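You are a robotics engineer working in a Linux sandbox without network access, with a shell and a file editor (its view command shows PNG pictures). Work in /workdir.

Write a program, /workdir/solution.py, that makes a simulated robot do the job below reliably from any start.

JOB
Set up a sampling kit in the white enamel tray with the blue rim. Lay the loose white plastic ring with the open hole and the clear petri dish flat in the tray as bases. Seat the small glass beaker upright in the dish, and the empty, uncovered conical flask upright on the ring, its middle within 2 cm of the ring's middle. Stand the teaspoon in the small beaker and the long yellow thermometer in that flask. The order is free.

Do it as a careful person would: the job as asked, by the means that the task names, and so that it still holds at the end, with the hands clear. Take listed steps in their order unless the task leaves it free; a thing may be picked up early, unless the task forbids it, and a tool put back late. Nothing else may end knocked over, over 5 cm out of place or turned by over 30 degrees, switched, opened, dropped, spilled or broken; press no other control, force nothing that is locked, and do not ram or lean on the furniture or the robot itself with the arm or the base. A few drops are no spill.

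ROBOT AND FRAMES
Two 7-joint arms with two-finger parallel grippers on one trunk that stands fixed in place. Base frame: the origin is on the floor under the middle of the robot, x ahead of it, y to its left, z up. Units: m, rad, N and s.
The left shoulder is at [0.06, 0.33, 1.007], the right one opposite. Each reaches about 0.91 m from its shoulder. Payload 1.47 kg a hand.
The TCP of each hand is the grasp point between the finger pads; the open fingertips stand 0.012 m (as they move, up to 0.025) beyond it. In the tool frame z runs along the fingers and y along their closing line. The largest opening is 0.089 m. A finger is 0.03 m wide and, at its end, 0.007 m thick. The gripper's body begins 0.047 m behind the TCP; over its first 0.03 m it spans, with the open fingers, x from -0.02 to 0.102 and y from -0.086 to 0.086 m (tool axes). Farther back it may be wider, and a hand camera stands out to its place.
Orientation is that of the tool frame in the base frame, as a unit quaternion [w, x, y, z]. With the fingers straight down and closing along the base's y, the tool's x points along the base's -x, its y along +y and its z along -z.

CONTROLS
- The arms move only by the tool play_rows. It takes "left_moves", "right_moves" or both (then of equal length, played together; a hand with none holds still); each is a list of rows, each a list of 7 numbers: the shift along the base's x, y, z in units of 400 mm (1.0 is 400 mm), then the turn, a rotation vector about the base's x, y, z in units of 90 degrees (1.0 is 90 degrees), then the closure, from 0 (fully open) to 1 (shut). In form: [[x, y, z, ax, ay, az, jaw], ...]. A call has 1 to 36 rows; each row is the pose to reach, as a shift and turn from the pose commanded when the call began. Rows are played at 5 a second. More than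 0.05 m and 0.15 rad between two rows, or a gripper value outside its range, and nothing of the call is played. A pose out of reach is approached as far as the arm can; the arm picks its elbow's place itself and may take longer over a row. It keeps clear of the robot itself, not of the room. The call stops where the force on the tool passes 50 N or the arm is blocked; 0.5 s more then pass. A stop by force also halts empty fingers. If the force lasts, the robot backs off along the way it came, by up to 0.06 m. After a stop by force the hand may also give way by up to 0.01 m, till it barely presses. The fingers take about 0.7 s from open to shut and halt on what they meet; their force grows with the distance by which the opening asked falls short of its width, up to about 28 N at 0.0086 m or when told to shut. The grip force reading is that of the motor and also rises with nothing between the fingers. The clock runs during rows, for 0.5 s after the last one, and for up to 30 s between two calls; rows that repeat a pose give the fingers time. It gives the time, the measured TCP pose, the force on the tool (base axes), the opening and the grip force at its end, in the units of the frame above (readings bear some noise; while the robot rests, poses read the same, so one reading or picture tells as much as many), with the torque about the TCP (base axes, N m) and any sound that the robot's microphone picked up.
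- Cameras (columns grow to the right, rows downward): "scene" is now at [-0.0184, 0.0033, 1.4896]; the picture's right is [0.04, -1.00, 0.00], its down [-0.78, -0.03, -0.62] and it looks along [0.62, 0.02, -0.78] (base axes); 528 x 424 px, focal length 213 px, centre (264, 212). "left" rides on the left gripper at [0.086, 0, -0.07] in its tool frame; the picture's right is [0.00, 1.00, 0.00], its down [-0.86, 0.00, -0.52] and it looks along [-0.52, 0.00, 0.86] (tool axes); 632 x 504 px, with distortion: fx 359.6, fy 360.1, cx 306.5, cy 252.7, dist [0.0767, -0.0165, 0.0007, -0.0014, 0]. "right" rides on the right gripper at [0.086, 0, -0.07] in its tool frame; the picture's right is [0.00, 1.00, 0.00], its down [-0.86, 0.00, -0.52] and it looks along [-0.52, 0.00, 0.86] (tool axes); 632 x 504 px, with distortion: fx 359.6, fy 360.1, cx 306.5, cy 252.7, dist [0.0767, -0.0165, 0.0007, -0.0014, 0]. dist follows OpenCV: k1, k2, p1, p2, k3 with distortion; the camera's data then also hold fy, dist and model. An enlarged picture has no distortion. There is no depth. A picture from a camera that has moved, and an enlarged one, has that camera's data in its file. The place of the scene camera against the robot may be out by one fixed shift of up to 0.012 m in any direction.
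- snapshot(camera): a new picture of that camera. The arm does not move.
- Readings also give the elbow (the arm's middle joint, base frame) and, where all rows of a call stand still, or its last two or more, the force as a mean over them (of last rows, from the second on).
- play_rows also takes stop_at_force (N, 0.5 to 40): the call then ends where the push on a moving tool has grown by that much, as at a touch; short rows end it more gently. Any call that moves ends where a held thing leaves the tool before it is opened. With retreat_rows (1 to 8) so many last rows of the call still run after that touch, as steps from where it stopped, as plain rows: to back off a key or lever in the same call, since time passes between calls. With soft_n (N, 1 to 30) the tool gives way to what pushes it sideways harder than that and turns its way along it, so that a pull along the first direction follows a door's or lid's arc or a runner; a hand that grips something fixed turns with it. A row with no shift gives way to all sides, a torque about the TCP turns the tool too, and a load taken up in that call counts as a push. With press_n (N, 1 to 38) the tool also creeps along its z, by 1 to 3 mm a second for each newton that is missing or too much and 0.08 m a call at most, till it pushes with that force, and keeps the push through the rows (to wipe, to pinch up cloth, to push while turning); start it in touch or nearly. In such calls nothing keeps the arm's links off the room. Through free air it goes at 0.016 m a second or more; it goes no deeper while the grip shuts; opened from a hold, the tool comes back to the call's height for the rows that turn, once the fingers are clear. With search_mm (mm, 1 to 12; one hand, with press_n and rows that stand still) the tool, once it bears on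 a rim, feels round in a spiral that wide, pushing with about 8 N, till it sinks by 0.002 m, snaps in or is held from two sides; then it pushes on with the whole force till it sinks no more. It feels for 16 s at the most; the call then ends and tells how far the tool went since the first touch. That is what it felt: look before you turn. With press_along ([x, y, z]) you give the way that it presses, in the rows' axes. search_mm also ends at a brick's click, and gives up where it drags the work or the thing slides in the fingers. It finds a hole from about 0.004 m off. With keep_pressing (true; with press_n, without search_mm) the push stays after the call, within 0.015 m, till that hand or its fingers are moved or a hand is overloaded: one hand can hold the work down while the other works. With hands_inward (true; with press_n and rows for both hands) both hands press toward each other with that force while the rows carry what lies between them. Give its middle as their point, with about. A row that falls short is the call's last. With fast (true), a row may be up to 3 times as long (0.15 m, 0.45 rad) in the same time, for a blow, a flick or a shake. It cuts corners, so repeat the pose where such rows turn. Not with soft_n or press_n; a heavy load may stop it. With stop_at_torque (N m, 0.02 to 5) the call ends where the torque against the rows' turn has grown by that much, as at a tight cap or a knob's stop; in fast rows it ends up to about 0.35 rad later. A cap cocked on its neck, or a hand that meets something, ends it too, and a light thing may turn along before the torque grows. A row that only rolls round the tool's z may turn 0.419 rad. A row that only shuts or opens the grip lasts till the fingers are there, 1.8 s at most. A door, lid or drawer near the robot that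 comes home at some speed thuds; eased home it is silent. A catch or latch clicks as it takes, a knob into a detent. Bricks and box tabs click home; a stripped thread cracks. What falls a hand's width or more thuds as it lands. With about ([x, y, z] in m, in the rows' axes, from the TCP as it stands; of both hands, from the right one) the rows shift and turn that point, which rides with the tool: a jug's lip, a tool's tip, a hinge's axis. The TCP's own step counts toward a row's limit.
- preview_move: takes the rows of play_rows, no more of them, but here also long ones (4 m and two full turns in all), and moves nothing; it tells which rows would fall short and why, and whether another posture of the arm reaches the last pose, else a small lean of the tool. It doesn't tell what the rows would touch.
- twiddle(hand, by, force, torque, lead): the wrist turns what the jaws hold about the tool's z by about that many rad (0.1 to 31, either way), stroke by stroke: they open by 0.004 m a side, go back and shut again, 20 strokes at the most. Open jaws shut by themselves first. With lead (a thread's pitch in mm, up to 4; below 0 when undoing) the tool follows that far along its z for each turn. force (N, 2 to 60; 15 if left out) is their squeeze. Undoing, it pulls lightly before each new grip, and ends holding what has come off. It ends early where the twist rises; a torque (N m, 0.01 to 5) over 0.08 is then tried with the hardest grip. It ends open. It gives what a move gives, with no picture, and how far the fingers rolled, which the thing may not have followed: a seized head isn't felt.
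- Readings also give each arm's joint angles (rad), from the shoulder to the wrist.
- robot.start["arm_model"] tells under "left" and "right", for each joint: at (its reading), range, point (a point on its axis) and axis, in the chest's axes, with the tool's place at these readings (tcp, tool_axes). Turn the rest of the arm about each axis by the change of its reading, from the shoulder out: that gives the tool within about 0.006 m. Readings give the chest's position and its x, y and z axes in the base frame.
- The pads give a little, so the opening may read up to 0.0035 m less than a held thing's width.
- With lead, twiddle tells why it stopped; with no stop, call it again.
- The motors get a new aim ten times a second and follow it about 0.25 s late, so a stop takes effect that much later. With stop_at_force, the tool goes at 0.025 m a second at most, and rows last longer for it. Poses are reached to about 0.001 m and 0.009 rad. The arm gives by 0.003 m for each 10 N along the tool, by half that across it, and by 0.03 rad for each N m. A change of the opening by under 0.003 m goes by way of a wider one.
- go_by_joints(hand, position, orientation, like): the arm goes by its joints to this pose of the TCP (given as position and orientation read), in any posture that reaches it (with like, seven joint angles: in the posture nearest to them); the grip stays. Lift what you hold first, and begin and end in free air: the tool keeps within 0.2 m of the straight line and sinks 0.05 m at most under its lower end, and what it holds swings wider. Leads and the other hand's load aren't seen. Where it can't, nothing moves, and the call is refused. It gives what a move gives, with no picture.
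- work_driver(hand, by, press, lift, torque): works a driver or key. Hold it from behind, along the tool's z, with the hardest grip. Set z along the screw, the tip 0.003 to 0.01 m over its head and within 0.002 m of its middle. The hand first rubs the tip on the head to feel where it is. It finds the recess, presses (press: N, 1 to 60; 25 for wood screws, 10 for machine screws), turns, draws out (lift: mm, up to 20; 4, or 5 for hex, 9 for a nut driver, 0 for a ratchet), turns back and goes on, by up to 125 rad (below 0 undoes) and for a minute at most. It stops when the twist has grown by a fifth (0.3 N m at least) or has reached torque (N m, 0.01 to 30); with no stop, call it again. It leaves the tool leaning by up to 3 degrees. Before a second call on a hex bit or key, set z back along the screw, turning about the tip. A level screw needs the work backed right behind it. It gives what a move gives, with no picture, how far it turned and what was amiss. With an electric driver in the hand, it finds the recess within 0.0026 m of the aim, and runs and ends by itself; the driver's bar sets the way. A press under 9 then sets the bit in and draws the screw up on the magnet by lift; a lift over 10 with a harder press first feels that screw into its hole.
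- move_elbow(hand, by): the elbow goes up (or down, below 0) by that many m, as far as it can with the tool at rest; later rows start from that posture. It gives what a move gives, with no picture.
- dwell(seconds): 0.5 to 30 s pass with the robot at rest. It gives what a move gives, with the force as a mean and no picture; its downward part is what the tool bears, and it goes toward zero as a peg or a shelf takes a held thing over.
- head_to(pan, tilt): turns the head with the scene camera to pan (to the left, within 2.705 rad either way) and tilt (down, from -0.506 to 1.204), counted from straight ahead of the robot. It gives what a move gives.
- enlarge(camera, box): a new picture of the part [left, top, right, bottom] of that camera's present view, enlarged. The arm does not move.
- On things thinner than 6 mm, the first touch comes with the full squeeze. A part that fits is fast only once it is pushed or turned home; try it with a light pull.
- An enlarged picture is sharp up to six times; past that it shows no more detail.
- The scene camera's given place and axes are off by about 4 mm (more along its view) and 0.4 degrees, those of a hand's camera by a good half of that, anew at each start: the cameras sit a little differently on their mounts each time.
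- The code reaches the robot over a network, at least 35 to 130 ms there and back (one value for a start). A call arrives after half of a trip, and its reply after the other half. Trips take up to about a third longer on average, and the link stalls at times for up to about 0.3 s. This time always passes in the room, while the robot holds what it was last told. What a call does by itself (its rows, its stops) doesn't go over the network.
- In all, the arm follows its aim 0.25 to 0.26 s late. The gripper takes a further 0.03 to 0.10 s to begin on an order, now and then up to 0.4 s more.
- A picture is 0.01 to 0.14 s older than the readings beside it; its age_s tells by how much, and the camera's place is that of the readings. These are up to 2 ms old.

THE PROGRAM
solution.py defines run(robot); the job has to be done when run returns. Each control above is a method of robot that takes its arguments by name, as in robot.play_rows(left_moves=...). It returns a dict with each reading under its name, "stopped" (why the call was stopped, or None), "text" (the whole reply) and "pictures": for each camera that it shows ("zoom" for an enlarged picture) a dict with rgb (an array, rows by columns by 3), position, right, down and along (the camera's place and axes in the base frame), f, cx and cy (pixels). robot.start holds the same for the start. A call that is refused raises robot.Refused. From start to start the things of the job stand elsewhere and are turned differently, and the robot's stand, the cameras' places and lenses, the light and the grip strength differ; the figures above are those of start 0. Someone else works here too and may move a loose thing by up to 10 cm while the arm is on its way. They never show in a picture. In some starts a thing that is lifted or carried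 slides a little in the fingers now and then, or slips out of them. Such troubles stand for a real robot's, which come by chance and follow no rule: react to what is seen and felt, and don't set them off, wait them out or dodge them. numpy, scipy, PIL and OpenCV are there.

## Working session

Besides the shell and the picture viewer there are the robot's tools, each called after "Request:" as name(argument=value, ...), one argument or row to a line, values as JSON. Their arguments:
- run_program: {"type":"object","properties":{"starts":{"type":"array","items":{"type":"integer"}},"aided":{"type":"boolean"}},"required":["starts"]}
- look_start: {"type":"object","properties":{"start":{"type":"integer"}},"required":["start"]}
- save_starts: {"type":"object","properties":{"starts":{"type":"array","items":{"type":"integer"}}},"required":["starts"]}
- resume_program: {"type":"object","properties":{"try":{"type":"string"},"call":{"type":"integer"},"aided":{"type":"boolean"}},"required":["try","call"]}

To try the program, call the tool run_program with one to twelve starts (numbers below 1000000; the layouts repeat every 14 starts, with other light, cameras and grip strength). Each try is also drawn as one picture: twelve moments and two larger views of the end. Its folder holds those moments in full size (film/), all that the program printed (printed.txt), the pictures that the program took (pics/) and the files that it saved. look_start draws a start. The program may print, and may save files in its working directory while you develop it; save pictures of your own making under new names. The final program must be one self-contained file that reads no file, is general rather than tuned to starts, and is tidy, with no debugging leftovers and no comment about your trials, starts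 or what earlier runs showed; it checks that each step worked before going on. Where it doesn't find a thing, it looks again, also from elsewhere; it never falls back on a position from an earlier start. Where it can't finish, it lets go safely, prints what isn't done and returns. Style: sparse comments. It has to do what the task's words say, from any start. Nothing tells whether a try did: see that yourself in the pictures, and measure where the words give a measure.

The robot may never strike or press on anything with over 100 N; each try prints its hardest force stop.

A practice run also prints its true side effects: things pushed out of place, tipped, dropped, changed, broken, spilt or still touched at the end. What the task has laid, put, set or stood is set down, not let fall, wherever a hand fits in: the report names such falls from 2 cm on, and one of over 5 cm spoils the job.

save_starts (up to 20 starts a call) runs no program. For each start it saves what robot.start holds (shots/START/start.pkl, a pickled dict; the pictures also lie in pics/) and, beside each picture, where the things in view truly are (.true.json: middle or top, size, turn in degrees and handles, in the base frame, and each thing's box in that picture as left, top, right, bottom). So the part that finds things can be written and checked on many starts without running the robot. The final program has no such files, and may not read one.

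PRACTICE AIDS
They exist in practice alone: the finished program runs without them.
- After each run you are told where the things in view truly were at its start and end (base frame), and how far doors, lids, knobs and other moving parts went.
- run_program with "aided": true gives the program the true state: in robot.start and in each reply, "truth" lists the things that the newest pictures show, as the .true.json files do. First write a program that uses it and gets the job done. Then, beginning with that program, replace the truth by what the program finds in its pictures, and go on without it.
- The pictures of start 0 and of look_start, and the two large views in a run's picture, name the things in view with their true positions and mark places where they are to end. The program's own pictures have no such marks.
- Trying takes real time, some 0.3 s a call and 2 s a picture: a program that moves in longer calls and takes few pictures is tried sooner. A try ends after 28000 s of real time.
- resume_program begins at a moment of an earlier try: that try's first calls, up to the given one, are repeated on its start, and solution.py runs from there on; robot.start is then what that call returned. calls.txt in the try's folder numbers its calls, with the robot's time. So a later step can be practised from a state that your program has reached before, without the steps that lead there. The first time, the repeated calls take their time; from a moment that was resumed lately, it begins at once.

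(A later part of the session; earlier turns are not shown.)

```bash
cd /workdir/dev; ls; wc -l p*.py; cat build.sh; cat p9_log.py; cat p9_drop.py
```

```text
base.py
build.sh
build_true.sh
e1.py
e2.py
e3.py
e4.py
e5.py
e6.py
e7.py
e8.py
ed.py
final.py
geo.py
kin.py
lg.sh
lib.py
lying.pkl
mont.py
o1.txt
o2.txt
p1_geom.py
p2_arm.py
p3_old.py
p3_see.py
p4_eyes.py
p4_true.py
p4_v14.py
p4_v15.py
p5_job.py
p5_old.py
p5_v14.py
p5_v15.py
p5_v16.py
p9_drop.py
p9_exp.py
p9_log.py
p9_res.py
p9_x.py
pk.py
t1.py
t10.py
t11.py
t12.py
t13.py
t14.py
t15.py
t16.py
t17.py
t18.py
t19.py
t2.py
t20.py
t21.py
t22.py
t23.py
t24.py
t25.py
t26.py
t27.py
t28.py
t29.py
t3.py
t30.py
t31.py
t32.py
t33.py
t34.py
t35.py
t36.py
t37.py
t38.py
t39.py
t4.py
t40.py
t41.py
t42.py
t43.py
t44.py
t45.py
t46.py
t47.py
t48.py
t49.py
t5.py
t50.py
t51.py
t52.py
t53.py
t54.py
t55.py
t56.py
t57.py
t58.py
t59.py
t6.py
t60.py
t61.py
t62.py
t7.py
t8.py
t9.py
v1.py
v17
v2.py
vp.py
   255 p1_geom.py
   239 p2_arm.py
   349 p3_old.py
   428 p3_see.py
   286 p4_eyes.py
    40 p4_true.py
   182 p4_v14.py
   240 p4_v15.py
   492 p5_job.py
   297 p5_old.py
   396 p5_v14.py
   446 p5_v15.py
   455 p5_v16.py
    18 p9_drop.py
    40 p9_exp.py
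    74 p9_log.py
    80 p9_res.py
    92 p9_x.py
     9 pk.py
  4418 total
cd /workdir/dev; cat p1_geom.py p2_arm.py p3_see.py p4_eyes.py p5_job.py > final.py; cat final.py ${1:-p9_log.py} > ../solution.py; python -c "exec(open('/workdir/solution.py').read())"; rm -f log.txt


import pickle, traceback, time, sys
NAMES={'ring':'bath ring','dish':'petri dish','beaker':'small beaker','flask':'conical flask','spoon':'teaspoon','thermometer':'lab thermometer','large beaker':'large beaker'}
np.set_printoptions(precision=4,suppress=True,linewidth=200)
TRUTH={}; COUNT=[0]; LOG=open('log.txt','w'); ROOM=[None]
def log(*a): print(*a,file=LOG,flush=True)
def _tag():
    f=sys._getframe(2); words=[]; extra={}
    while f:
        n=f.f_code.co_name; me=f.f_locals.get('self')
        if isinstance(me,Transfer) and not words:
            words=[n,me.name]+(['%.3f'%f.f_locals['height']] if n=='align' else [])
            if n=='reach': words[0]=['ready','at','again'][sorted(_lines).index(f.f_lineno)]
            extra=dict(held=me.held and tuple(me.held),arm=me.arm.side)
        if isinstance(me,Job) and n=='look_into': words=['into',f.f_locals['name'],'%.0f'%f.f_locals['yaw']]
        if isinstance(me,Job) and n=='survey' and not words: words=['survey',str(me.surveys)]
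        f=f.f_back
    return ' '.join(words),extra
import dis
_lines={i.positions.lineno for i in dis.get_instructions(Transfer.reach) if i.argval=='shoot'}
_call=Link.call
def _logged(self,name,**kw):
    COUNT[0]+=1
    r=_call(self,name,**kw)
    changed=[]
    for t in r.get('truth') or []:
        o=TRUTH.get(t['name'])
        if o and t['name'] in NAMES.values() and 'foot_top_z' in t and (np.abs(np.array(o.get('centre') or o.get('top'))-(t.get('centre') or t.get('top'))).max()>0.0015 or abs(o['tilt']-t['tilt'])>1): changed.append(f"{t['name'].split()[-1]} {t.get('centre') or t.get('top')} y{t['yaw']:.0f} t{t['tilt']} z{t['foot_top_z'][0]}")
        TRUTH[t['name']]=t
    h='left' if 'left_moves' in kw or 'left' in (kw.get('camera'),kw.get('hand')) else 'right'
    g=self.reading
    if name in('snapshot','enlarge'):
        pic=list(r['pictures'].values())[0]; tag,extra=_tag()
        pic=dict(pic); pic['rgb']=cv2.imencode('.png',pic['rgb'])[1]
        room=ROOM[0]; extra['things']={k:tuple(v) for k,v in room.things.items()}; extra['room']=(room.bench,room.tray and tuple(room.tray),room.screen and tuple(room.screen))
        pickle.dump(dict(pic=pic,side=kw['camera'],tag=tag,truth=dict(TRUTH),fresh=[t['name'] for t in r.get('truth') or []],read={k:v for k,v in g.items() if k not in('pictures','arm_model','truth')},**extra),open(f'{COUNT[0]:03d}.pkl','wb'))
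        log(COUNT[0],'%.1f'%g['time_s'],name,kw['camera'],tag,'|',changed or '')
    else:
        n=len(kw.get(h+'_moves',[]))
        extra=[l for l in r['text'].split('\n') if not l.startswith(('left_','right_','time_s','chest','head pan','left joints','right joints','stopped in'))]
        log(COUNT[0],'%.1f'%g['time_s'],name.replace('play_rows',''),h[0],n,'sf' if 'stop_at_force' in kw else '',g[h+'_position'],'F',g[h+'_force'],'open',g[h+'_opening'],'STOP '+r['stopped'].replace('the force on the tool changed by as much as was asked','touch').split('; the commanded')[0].replace('stopped in ','') if r['stopped'] else '',extra or '',changed or '')
    return r
Link.call=_logged
def _err(name,thing):
    t=TRUTH.get(NAMES.get(name))
    if thing is None or not t or 'centre' not in t: return ''
    return 'err %s'%np.round((middle_of(name,thing)-t['centre'])*1000).astype(int).tolist()
def _wrap(cls,method,show):
    old=getattr(cls,method)
    def new(self,*a,**k):
        t0=time.process_time(); out=old(self,*a,**k); log('   ',method,show(self,out,*a),'%.1fs'%(time.process_time()-t0)); return out
    setattr(cls,method,new)
_fit=lambda self,fit,name,*a:f"{name} {fit.score:.2f} {middle_of(name,fit.thing).round(3) if fit.thing else ''} lean {lean(fit.thing.axis) if fit.thing else 0:.0f} {_err(name,fit.thing)}"
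_wrap(Eyes,'find',_fit); _wrap(Eyes,'askew',_fit); _wrap(Eyes,'in_vessel',_fit); _wrap(Eyes,'in_hand',_fit)
_wrap(Eyes,'settle',lambda self,out,name,fit,views,last:f"{name} {out} stayed {refine(name,views,last,LEVEL/2).score if last else 0:.2f} {_err(name,self.room.things.get(name))}")
_wrap(Eyes,'still_there',lambda self,out,name,views:f"{name} {out} stayed {refine(name,views,self.room.things[name],LEVEL/2).score:.2f} {_err(name,self.room.things[name])}")
_wrap(Eyes,'check_beaker',lambda self,out,views:"lean %.1f"%lean(self.room.things['beaker'].axis) if 'beaker' in self.room.things else '')
_wrap(Transfer,'lower',lambda self,out,yaw:f"{self.name} {out} yaw {yaw} above {(in_room(self.held,self.arm.pose).foot-self.seat)[2]:.4f}")
_wrap(Transfer,'plan',lambda self,out:f"{self.name}{' laid' if self.laid else ''} "+(f"{out[0].side} yaw {bearing(out[1].pose.R[:,0]):.0f} tilt {180-lean(out[1].pose.R[:,2]):.0f} n {len(out[2])}" if out else 'NONE'))
_ti=Trouble.__init__
def _trouble(self,*a): _ti(self,*a); log('TROUBLE',*a)
Trouble.__init__=_trouble
_ri=Room.__init__
def _room(self): _ri(self); ROOM[0]=self
Room.__init__=_room
_run=run
def run(robot):
    for t in robot.start.get('truth') or []: TRUTH[t['name']]=t
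    t0=time.process_time()
    try: _run(robot)
    except Exception as e:
        log(traceback.format_exc()); print('EXC',repr(e))
    print('calls',COUNT[0],'cpu %.0f'%(time.process_time()-t0))


DROPS={'beaker','flask'}; SKIP=('spoon','thermometer')
_put=Transfer.put
def _dropping(self):
    if self.name not in DROPS: return _put(self)
    DROPS.discard(self.name); arm=self.arm
    rng=np.random.default_rng(int(arm.link.reading['time_s']*1000)+COUNT[0])
    rows=arm.rows(self.drop[0],0.03,0.1); k=int(rng.uniform(0.1,0.85)*len(rows)); rows=rows[max(0,k-32):k+3] if k<32 else rows[:35]
    moves=[[*((p.p-arm.aim.p)/0.4).tolist(),*(turn_between(arm.aim.R,p.R)/(np.pi/2)).tolist(),arm.jaw if i<len(rows)-4 else 0.0] for i,p in enumerate(rows)]
    arm.link.call('play_rows',**{arm.side+'_moves':moves}); arm.aim=arm.pose; arm.jaw=0.0
    raise Slipped('forced drop of '+self.name)
Transfer.put=_dropping
_ji=Job.__init__
def _job(self,link):
    _ji(self,link)
    for n in SKIP: self.tries[n]=10
Job.__init__=_job
```

```bash
cd /workdir/dev; cat p1_geom.py p2_arm.py
```

```text
"""Sets up the sampling kit in the enamel tray.

Things are found by fitting their known outlines to the pictures. Every arm path is first
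played through on a model of the arm and checked against what has been found.
"""
from collections import namedtuple
from contextlib import suppress
from copy import copy
from functools import lru_cache, partial
from itertools import product

import cv2
import numpy as np
from scipy.spatial.transform import Rotation

UP = np.array([0.0, 0.0, 1.0])
WIDE = 0.0888
# How far behind the TCP a held thing may reach.
PALM = 0.041
FAR = 0.11
CAMERA_AT = np.array([0.086, 0.0, -0.07])
CAMERA_AXES = np.array([[0, 1, 0], [-0.8551, 0, -0.5185], [-0.5185, 0, 0.8551]]).T

TRAY_HALF = np.array([0.145, 0.1995])
TRAY_CORNER = 0.028
TRAY_HEIGHT = 0.04
TRAY_WALL = 0.018
TRAY_FLOOR = 0.004
SCREEN_HEIGHT = 0.1
WORK_AREA = np.array([[0.33, -0.36], [0.86, 0.62]])

# Bodies as stacks of cylinders along their axis: from, to, radius.
BODY = {
    "ring": [(0, 0.013, 0.069)],
    "dish": [(0, 0.014, 0.044)],
    "beaker": [(0, 0.096, 0.038)],
    "flask": [(0, 0.04, 0.042), (0.04, 0.07, 0.035), (0.07, 0.1, 0.026), (0.1, 0.145, 0.019)],
    "spoon": [(0, 0.048, 0.015), (0.048, 0.14, 0.006)],
    "thermometer": [(0, 0.3, 0.006)],
    "large beaker": [(0, 0.2, 0.076)],
    "eyewash": [(0, 0.2, 0.02), (0.2, 0.29, 0.036)],
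    "eyewash lever": [(0.11, 0.2, 0.014)],
}

ORDER = ("dish", "beaker", "spoon", "ring", "flask", "thermometer")
RODS = ("spoon", "thermometer")
BASE = {"beaker": "dish", "spoon": "beaker", "flask": "ring", "thermometer": "flask"}
# How high above its foot a base bears what stands in or on it, and how far from its axis.
BEARS = {"dish": (0.004, 0.01), "ring": (0.013, 0.035), "beaker": (0.003, 0.034), "flask": (0.003, 0.038)}
MOUTH = {"flask": 0.016, "beaker": 0.037}
# How far a glass can slide down between the pads and still be held.
SAG = {"beaker": 0.024, "flask": 0.045}

Pose = namedtuple("Pose", "p R")
Thing = namedtuple("Thing", "foot axis face", defaults=(UP,))


class Trouble(Exception):
    """A step did not work out; the job is looked over and the step tried anew."""


class Slipped(Trouble):
    """A thing has left the fingers."""


def unit(v):
    return v / np.linalg.norm(v, axis=-1, keepdims=True)


def turn(vector):
    return cv2.Rodrigues(np.asarray(vector, float))[0]


def turn_between(start, end):
    return cv2.Rodrigues(end @ start.T)[0].ravel()


def swing(a, b):
    """The shortest turn that takes direction a to direction b."""
    normal = np.cross(a, b)
    size = np.linalg.norm(normal)
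    return turn(normal / size * np.arctan2(size, a @ b)) if size > 1e-9 else np.eye(3)


def heading(degrees):
    return np.array([np.cos(np.radians(degrees)), np.sin(np.radians(degrees)), 0.0])


def bearing(v):
    return np.degrees(np.arctan2(v[1], v[0]))


def apart(a, b):
    return float(np.linalg.norm((a - b)[:2]))


def lean(axis):
    return np.degrees(np.arccos(np.clip(axis[2], -1, 1)))


def attitude(yaw, tilt=0.0):
    """Tool axes with the camera's side facing yaw and the fingers swung out that way by tilt."""
    out, t = heading(yaw), np.radians(tilt)
    x, z = out * np.cos(t) + UP * np.sin(t), out * np.sin(t) - UP * np.cos(t)
    return np.column_stack([x, np.cross(z, x), z])


def shifted(pose, shift):
    return Pose(pose.p + shift, pose.R)


def backed(pose, distance):
    return shifted(pose, -distance * pose.R[:, 2])


def looking_at(point, yaw, tilt, distance):
    R = attitude(yaw, tilt)
    return Pose(point - R @ (CAMERA_AT + distance * CAMERA_AXES[:, 2]), R)


def middle_of(name, thing):
    return thing.foot + BODY[name][-1][1] / 2 * thing.axis


def in_tool(thing, pose):
    return Thing(pose.R.T @ (thing.foot - pose.p), pose.R.T @ thing.axis, pose.R.T @ thing.face)


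def in_room(thing, pose):
    return Thing(pose.p + pose.R @ thing.foot, pose.R @ thing.axis, pose.R @ thing.face)


def holding(held, R, goal):
    """The tool's pose, near the axes R, that brings a held thing to its goal."""
    R = swing(R @ held.axis, goal.axis) @ R
    return Pose(goal.foot - R @ held.foot, R)


def between(start, end, step, angle, eased=False):
    shift, spin = end.p - start.p, turn_between(start.R, end.R)
    count = max(np.linalg.norm(shift) / step, np.linalg.norm(spin) / angle, 1e-3)
    count = int(np.ceil(count * (1.35 if eased else 1)))
    parts = np.arange(1, count + 1) / count
    if eased:
        parts = parts - 0.35 * np.sin(2 * np.pi * parts) / (2 * np.pi)
    return [Pose(start.p + s * shift, turn(s * spin) @ start.R) for s in parts]


def across(axis):
    first = unit(np.cross(axis, np.eye(3)[np.argmin(np.abs(axis))]))
    return first, np.cross(axis, first)


def fingertip(opening):
    """How far the fingertips stand beyond the TCP; the linkage swings them out as they shut."""
    return np.sqrt(0.055 ** 2 - (opening / 2 - 0.009) ** 2) - 0.030


def box_points(low, high, step):
    lines = [np.linspace(a, b, int(np.ceil(abs(b - a) / step)) + 1) for a, b in zip(low, high)]
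    grid = np.array(list(product(*lines)))
    return grid[(np.isclose(grid, low) | np.isclose(grid, high)).any(axis=1)]


def hand_parts(opening, step):
    """Points on the fingers, knuckles, body and camera of a hand, part by part."""
    tip, half = fingertip(opening), opening / 2
    side = [box_points((-0.015, half, tip - 0.026), (0.016, half + 0.007, tip), step),
            box_points((-0.016, half, tip - 0.058), (0.016, half + 0.016, tip - 0.026), step),
            box_points((-0.02, 0.02, -0.1), (0.02, max(half + 0.042, 0.064), -0.047), 1.5 * step)]
    return side + [part * [1, -1, 1] for part in side] + [
        box_points((-0.038, -0.05, -0.15), (0.038, 0.05, -0.08), 1.8 * step),
        box_points((-0.06, -0.02, -0.145), (-0.038, 0.02, -0.095), 1.8 * step),
        box_points((0.068, -0.018, -0.092), (0.105, 0.018, -0.05), 1.5 * step)]


@lru_cache(64)
def hand_points(opening):
    return np.vstack(hand_parts(opening, 0.014))


def body_points(name, thing):
    first, second = across(thing.axis)
    angles = np.linspace(0, 2 * np.pi, 16, endpoint=False)[:, None]
    round_ = np.cos(angles) * first + np.sin(angles) * second
    return np.vstack([thing.foot + h * thing.axis + radius * round_[::1 if radius > 0.01 else 4]
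                      for low, high, radius in BODY[name]
                      for h in np.linspace(low, high, int((high - low) / 0.02) + 2)])


def corner_gap(a, b):
    return np.sqrt(np.maximum(a, 0) ** 2 + np.maximum(b, 0) ** 2) + np.minimum(np.maximum(a, b), 0)


class Room:
    """What has been found so far, and how far points are from it."""

    def __init__(self):
        self.bench = 0.85
        self.tray = None
        self.screen = None
        self.things = {}

    @property
    def floor(self):
        return self.bench + TRAY_FLOOR

    def from_rim(self, points):
        """Level distance from the tray's outer edge, below zero inside."""
        local = np.abs((points - self.tray.p) @ self.tray.R)[..., :2] - (TRAY_HALF - TRAY_CORNER)
        return corner_gap(local[..., 0], local[..., 1]) - TRAY_CORNER

    def from_screen(self, points):
        """Level distance from the low screen that ends the bench, below zero beyond it."""
        return (points - self.screen.p) @ self.screen.R[:, 1]

    def ground(self, points):
        return np.where(self.from_rim(points) < 0, self.floor, self.bench)

    def resting(self, name, places):
        """Places lifted to what would bear a thing there."""
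        heights, base = self.ground(places), self.things.get(BASE.get(name))
        if base is not None and name not in RODS:
            height, radius = BEARS[BASE[name]]
            on_base = np.linalg.norm((places - base.foot)[..., :2], axis=-1) < radius
            heights = np.where(on_base, base.foot[2] + height, heights)
        return places * [1, 1, 0] + heights[..., None] * UP

    def gap_to(self, name, points):
        thing = self.things[name]
        offset = points - thing.foot
        h = offset @ thing.axis
        r = np.sqrt(np.maximum(np.einsum("ij,ij->i", offset, offset) - h ** 2, 0))
        gaps = np.full(len(points), FAR)
        near = (r < 0.08 + FAR) & (h < BODY[name][-1][1] + FAR)
        r, h = r[near], h[near]
        gaps[near] = np.min([corner_gap(r - radius, np.maximum(low - h, h - high))
                             for low, high, radius in BODY[name]], axis=0)
        return gaps

    def gap(self, points, skip=()):
        if self.tray is None:
            return corner_gap(0.27 - points[..., 0], points[..., 2] - self.bench - 0.26)
        height = points[..., 2] - self.bench
        rim, side = self.from_rim(points), self.from_screen(points)
        wall = TRAY_WALL * (1 - 0.3 * np.clip(height / TRAY_HEIGHT, 0, 1))
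        clutter = np.where(points[..., 0] > self.tray.p[0] + 0.1, 0.4, 0.21)
        gaps = [corner_gap(np.maximum(rim, -wall - rim), height - TRAY_HEIGHT),
                corner_gap(np.maximum(side, -0.012 - side), height - SCREEN_HEIGHT),
                corner_gap(np.maximum(side + 0.06, 0.3 - points[..., 0]), height - clutter),
                corner_gap(WORK_AREA[1][0] - points[..., 0], height - 0.45)]
        gaps += [self.gap_to(name, points) for name in self.things if name not in skip]
        if "bench" not in skip:
            gaps.append(corner_gap(0.27 - points[..., 0], height))
        return np.min(gaps, axis=0)


Leg = namedtuple("Leg", "to opening skip load margin", defaults=(WIDE, (), None, 0.012))


class Link:
    """The line to the robot, with its latest readings."""

    def __init__(self, robot):
        self.robot, self.reading = robot, dict(robot.start)

    def call(self, name, **arguments):
        try:
            reply = getattr(self.robot, name)(**arguments)
        except self.robot.Refused as refusal:
            raise Trouble(f"{name} was refused: {refusal}") from refusal
        self.reading.update(reply)
        return reply


class Arm:
    """One arm: its model for planning, and its commands."""

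    def __init__(self, link, side, room):
        self.link, self.side, self.room = link, side, room
        start = link.reading
        model, chest = start["arm_model"][side], np.array(start["chest position"])
        self.zero, self.limits = np.array(model["at"]), np.array(model["range"])
        self.pivots, self.axes = np.array(model["point"]) + chest, unit(np.array(model["axis"]))
        self.tool = Pose(np.array(model["tcp"]) + chest, np.array(model["tool_axes"]).T)
        self.shoulder = self.pivots[0]
        self.outward = np.sign(self.shoulder[1])
        self.home = Pose(self.shoulder + [0.31, self.outward * 0.17, 0.21],
                         attitude(self.outward * 5, 25))
        self.posture = self.solve(np.array([-0.4, -0.8, 0, 2.2, 0, 1.2, 0]), self.home, 60)[0]
        self.aim, self.jaw, self.other = self.pose, 0.0, None

    def read(self, name):
        return self.link.reading[f"{self.side}_{name}"]

    @property
    def pose(self):
        w, x, y, z = self.read("orientation")
        return Pose(np.array(self.read("position")), Rotation.from_quat([x, y, z, w]).as_matrix())

    @property
    def joints(self):
        return np.array(self.read("joint angles"))

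    def forward(self, joints):
        R, shift = np.eye(3), np.zeros(3)
        pivots, axes = np.zeros((7, 3)), np.zeros((7, 3))
        for i, angle in enumerate(joints - self.zero):
            pivots[i], axes[i] = R @ self.pivots[i] + shift, R @ self.axes[i]
            R = R @ turn(self.axes[i] * angle)
            shift = pivots[i] - R @ self.pivots[i]
        return Pose(R @ self.tool.p + shift, R @ self.tool.R), pivots, axes

    def solve(self, joints, goal, rounds=5):
        for _ in range(rounds):
            pose, pivots, axes = self.forward(joints)
            error = np.r_[goal.p - pose.p, 0.3 * turn_between(pose.R, goal.R)]
            if np.linalg.norm(error) < 1e-3:
                return joints, pivots
            jacobian = np.vstack([np.cross(axes, pose.p - pivots).T, 0.3 * axes.T])
            step = jacobian.T @ np.linalg.solve(jacobian @ jacobian.T + 1e-4 * np.eye(6), error)
            joints = joints + np.clip(step, -0.4, 0.4)
        return joints, None

    @staticmethod
    def link_balls(pivots):
        elbow, wrist, flange = pivots[3], pivots[4], pivots[6]
        centres = [elbow + s * (wrist - elbow) for s in (0, 0.25, 0.5, 0.75, 1)]
        return (np.array(centres + [(wrist + flange) / 2, flange]),
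                np.array([0.08, 0.085, 0.075, 0.06, 0.055, 0.06, 0.045]))

    def balls(self):
        pose, pivots, _ = self.forward(self.joints)
        centres, radii = self.link_balls(pivots)
        hand = pose.p + np.array([[0, 0, -0.06], CAMERA_AT]) @ pose.R.T
        return np.vstack([centres, hand]), np.r_[radii, 0.095, 0.035]

    def outline(self):
        """Convex clouds of points that together cover the arm."""
        pose, (centres, radii) = self.pose, self.link_balls(self.forward(self.joints)[1])
        ball = unit(box_points(-np.ones(3), np.ones(3), 1))
        return ([pose.p + part @ pose.R.T for part in hand_parts(self.read("opening"), 1)]
                + [centre + radius * ball for centre, radius in zip(centres, radii)])

    def within_reach(self, pose):
        behind = pose.p - 0.247 * pose.R[:, 2] - self.shoulder
        along = behind @ pose.R[:, 2]
        aside = np.sqrt(max(behind @ behind - along ** 2, 0))
        return np.hypot(along, aside - 0.076) < 0.642

    def strain(self, pose):
        """How far a pose takes the arm from an easy posture."""
        facing = heading(bearing(pose.R[:, 0] + pose.R[:, 2]))
        twist = np.arccos(np.clip(facing @ unit((pose.p - self.shoulder) * [1, 1, 0]), -1, 1))
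        if twist > 2.5:
            return np.inf
        joints = self.solve(self.posture, pose, 10)[0]
        beyond = np.array([0.55 - joints[5], joints[3] - 2.4, 0.9 - joints[3], abs(joints[4]) - 1.2])
        return twist ** 2 / 3 + np.maximum(beyond, 0) @ [1.5, 3, 1.5, 0.5]

    def hand_gap(self, poses, leg):
        points = hand_points(round(leg.opening, 3))
        if leg.load is not None:
            points = np.vstack([points, leg.load])
        cloud = np.vstack([pose.p + points @ pose.R.T for pose in poses])
        return self.room.gap(cloud, leg.skip).min()

    def rehearse(self, legs, state=None):
        """Plays legs through on the model: the pose and joints at their end, or None."""
        pose, joints = state or (self.pose, self.joints)
        path = []
        for leg in legs:
            poses = between(pose, leg.to, 0.02, 0.09)
            if not self.within_reach(leg.to) or self.hand_gap(poses, leg) < leg.margin:
                return None
            pose, path = leg.to, path + [(pose, leg.skip[:1]) for pose in poses]
        others, sizes = self.other.balls()
        for pose, skip in path:
            after, pivots = self.solve(joints, pose)
            room_left = np.minimum(after - self.limits[:, 0], self.limits[:, 1] - after)
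            if (pivots is None or np.abs(after - joints).max() > 0.4 or room_left.min() < 0.12
                    or after[3] > 2.85 or pivots[3, 2] < self.shoulder[2] + 0.06):
                return None
            joints = after
            centres, radii = self.link_balls(pivots)
            if (self.room.gap(centres, skip) - radii).min() < 0.012:
                return None
            centres, radii = np.vstack([centres, pose.p]), np.r_[radii, 0.1]
            spacing = np.linalg.norm(centres[:, None] - others, axis=-1)
            if (spacing - sizes - radii[:, None]).min() < 0.0:
                return None
        return pose, joints

    def routes(self, start, goal, rear):
        """Ways through free air, the plainest first; to rear is to rise and turn before setting out."""
        halfway = turn(turn_between(start.R, goal.R) / 2) @ start.R
        for part in (1, 0.7, 0.4) if rear else ():
            yield [shifted(goal, part * (start.p - goal.p) * [1, 1, 0]), goal]
        yield [goal]
        for rise in (0.0, 0.05, 0.1, 0.17):
            first = [shifted(start, rise * UP)] if rise else []
            height = max(start.p[2] + rise, goal.p[2])
            last = [shifted(goal, (height - goal.p[2]) * UP), goal]
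            if rise:
                yield first + [goal]
                yield first + last
            for part, back in product((0.5, 0.2, 0.8), (0.06, 0.13)):
                by = start.p + rise * UP + part * (last[0].p - start.p - rise * UP) - [back, 0, 0]
                yield first + [Pose(by, halfway)] + last
        yield [backed(start, 0.08), backed(goal, 0.08), goal]
        yield [backed(start, 0.08), self.home, backed(goal, 0.08), goal]

    def route(self, goal, state=None, then=(), rear=False, **leg):
        """The first clear way to a goal from which further legs can be played, and their end."""
        state = state or (self.pose, self.joints)
        joints = state[1]
        for pose in between(state[0], goal, 0.08, 0.3):
            joints = self.solve(joints, pose, 3)[0]
        if self.rehearse([Leg(goal, **leg), *then], (goal, joints)):
            for poses in self.routes(state[0], goal, rear):
                if "load" in leg and any(pose.p[0] < min(0.36, state[0].p[0]) for pose in poses):
                    continue
                end = self.rehearse([Leg(pose, **leg) for pose in poses] + list(then), state)
                if end:
                    return poses, end
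        return None, None

    def play(self, poses, **options):
        """Plays poses as rows and tells why the call was stopped, if it was."""
        for first in range(0, len(poses), 36):
            part = poses[first:first + 36]
            rows = [[*((pose.p - self.aim.p) / 0.4).tolist(),
                     *(turn_between(self.aim.R, pose.R) / (np.pi / 2)).tolist(), self.jaw]
                    for pose in part]
            reply = self.link.call("play_rows", **{f"{self.side}_moves": rows}, **options)
            self.aim = self.pose if reply["stopped"] else part[-1]
            if "left the tool" in (reply["stopped"] or ""):
                raise Slipped(f"a thing slipped out of the {self.side} hand")
            if reply["stopped"]:
                return reply["stopped"]
        return None

    def rows(self, poses, step, angle):
        return [row for start, end in zip([self.aim, *poses], poses)
                for row in between(start, end, step, angle, eased=True)]

    def move(self, poses, step=0.045, angle=0.14):
        stopped = self.play(self.rows(poses, step, angle))
        if stopped:
            raise Trouble(stopped)
        if np.linalg.norm(self.pose.p - poses[-1].p) > 0.012:
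            self.aim = self.pose
            raise Trouble(f"the {self.side} arm fell short")

    def feel(self, shift, step=0.004, force=3.0):
        """Moves on until something is touched, and tells whether it was."""
        start, way = self.aim, unit(shift)
        stopped = self.play(between(start, shifted(start, shift), step, 1), stop_at_force=force)
        if stopped:
            self.aim = shifted(start, (self.pose.p - start.p) @ way * way)
        return bool(stopped)

    def grip(self, opening):
        self.jaw = float(np.clip(1 - opening / WIDE, 0, 1))
        self.play([self.aim] * 3)
        return self.read("opening")

    def swings_clear(self, joints):
        """Whether the arm can go by its joints from these to its resting posture."""
        for part in np.linspace(0.05, 1, 25):
            pose, pivots, _ = self.forward(joints + part * (self.posture - joints))
            centres, radii = self.link_balls(pivots)
            if min(self.hand_gap([pose], Leg(pose)), (self.room.gap(centres) - radii).min()) < 0.02:
                return False
        return True

    def park(self):
        if np.linalg.norm(self.pose.p - self.home.p) > 0.01:
            leg = {"margin": 0.002, "opening": WIDE * (1 - self.jaw)}
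            poses, _ = self.route(self.home, **leg)
            for back, rise in product((0, 0.05), (0, 0.06, 0.12, 0.2)):
                if poses is None:
                    pose = shifted(backed(self.pose, back), rise * UP)
                    end = self.rehearse([Leg(pose, **leg)])
                    poses = [pose] if end and self.swings_clear(end[1]) else None
            if poses is None:
                raise Trouble(f"no clear way back for the {self.side} arm")
            self.move(poses)
        if np.abs(self.joints - self.posture).max() > 0.3 or apart(self.pose.p, self.home.p) > 0.01:
            x, y, z, w = Rotation.from_matrix(self.home.R).as_quat().tolist()
            with suppress(Trouble):
                self.link.call("go_by_joints", hand=self.side, position=self.home.p.tolist(),
                               orientation=[w, x, y, z], like=self.posture.tolist())
            self.aim = self.pose
```

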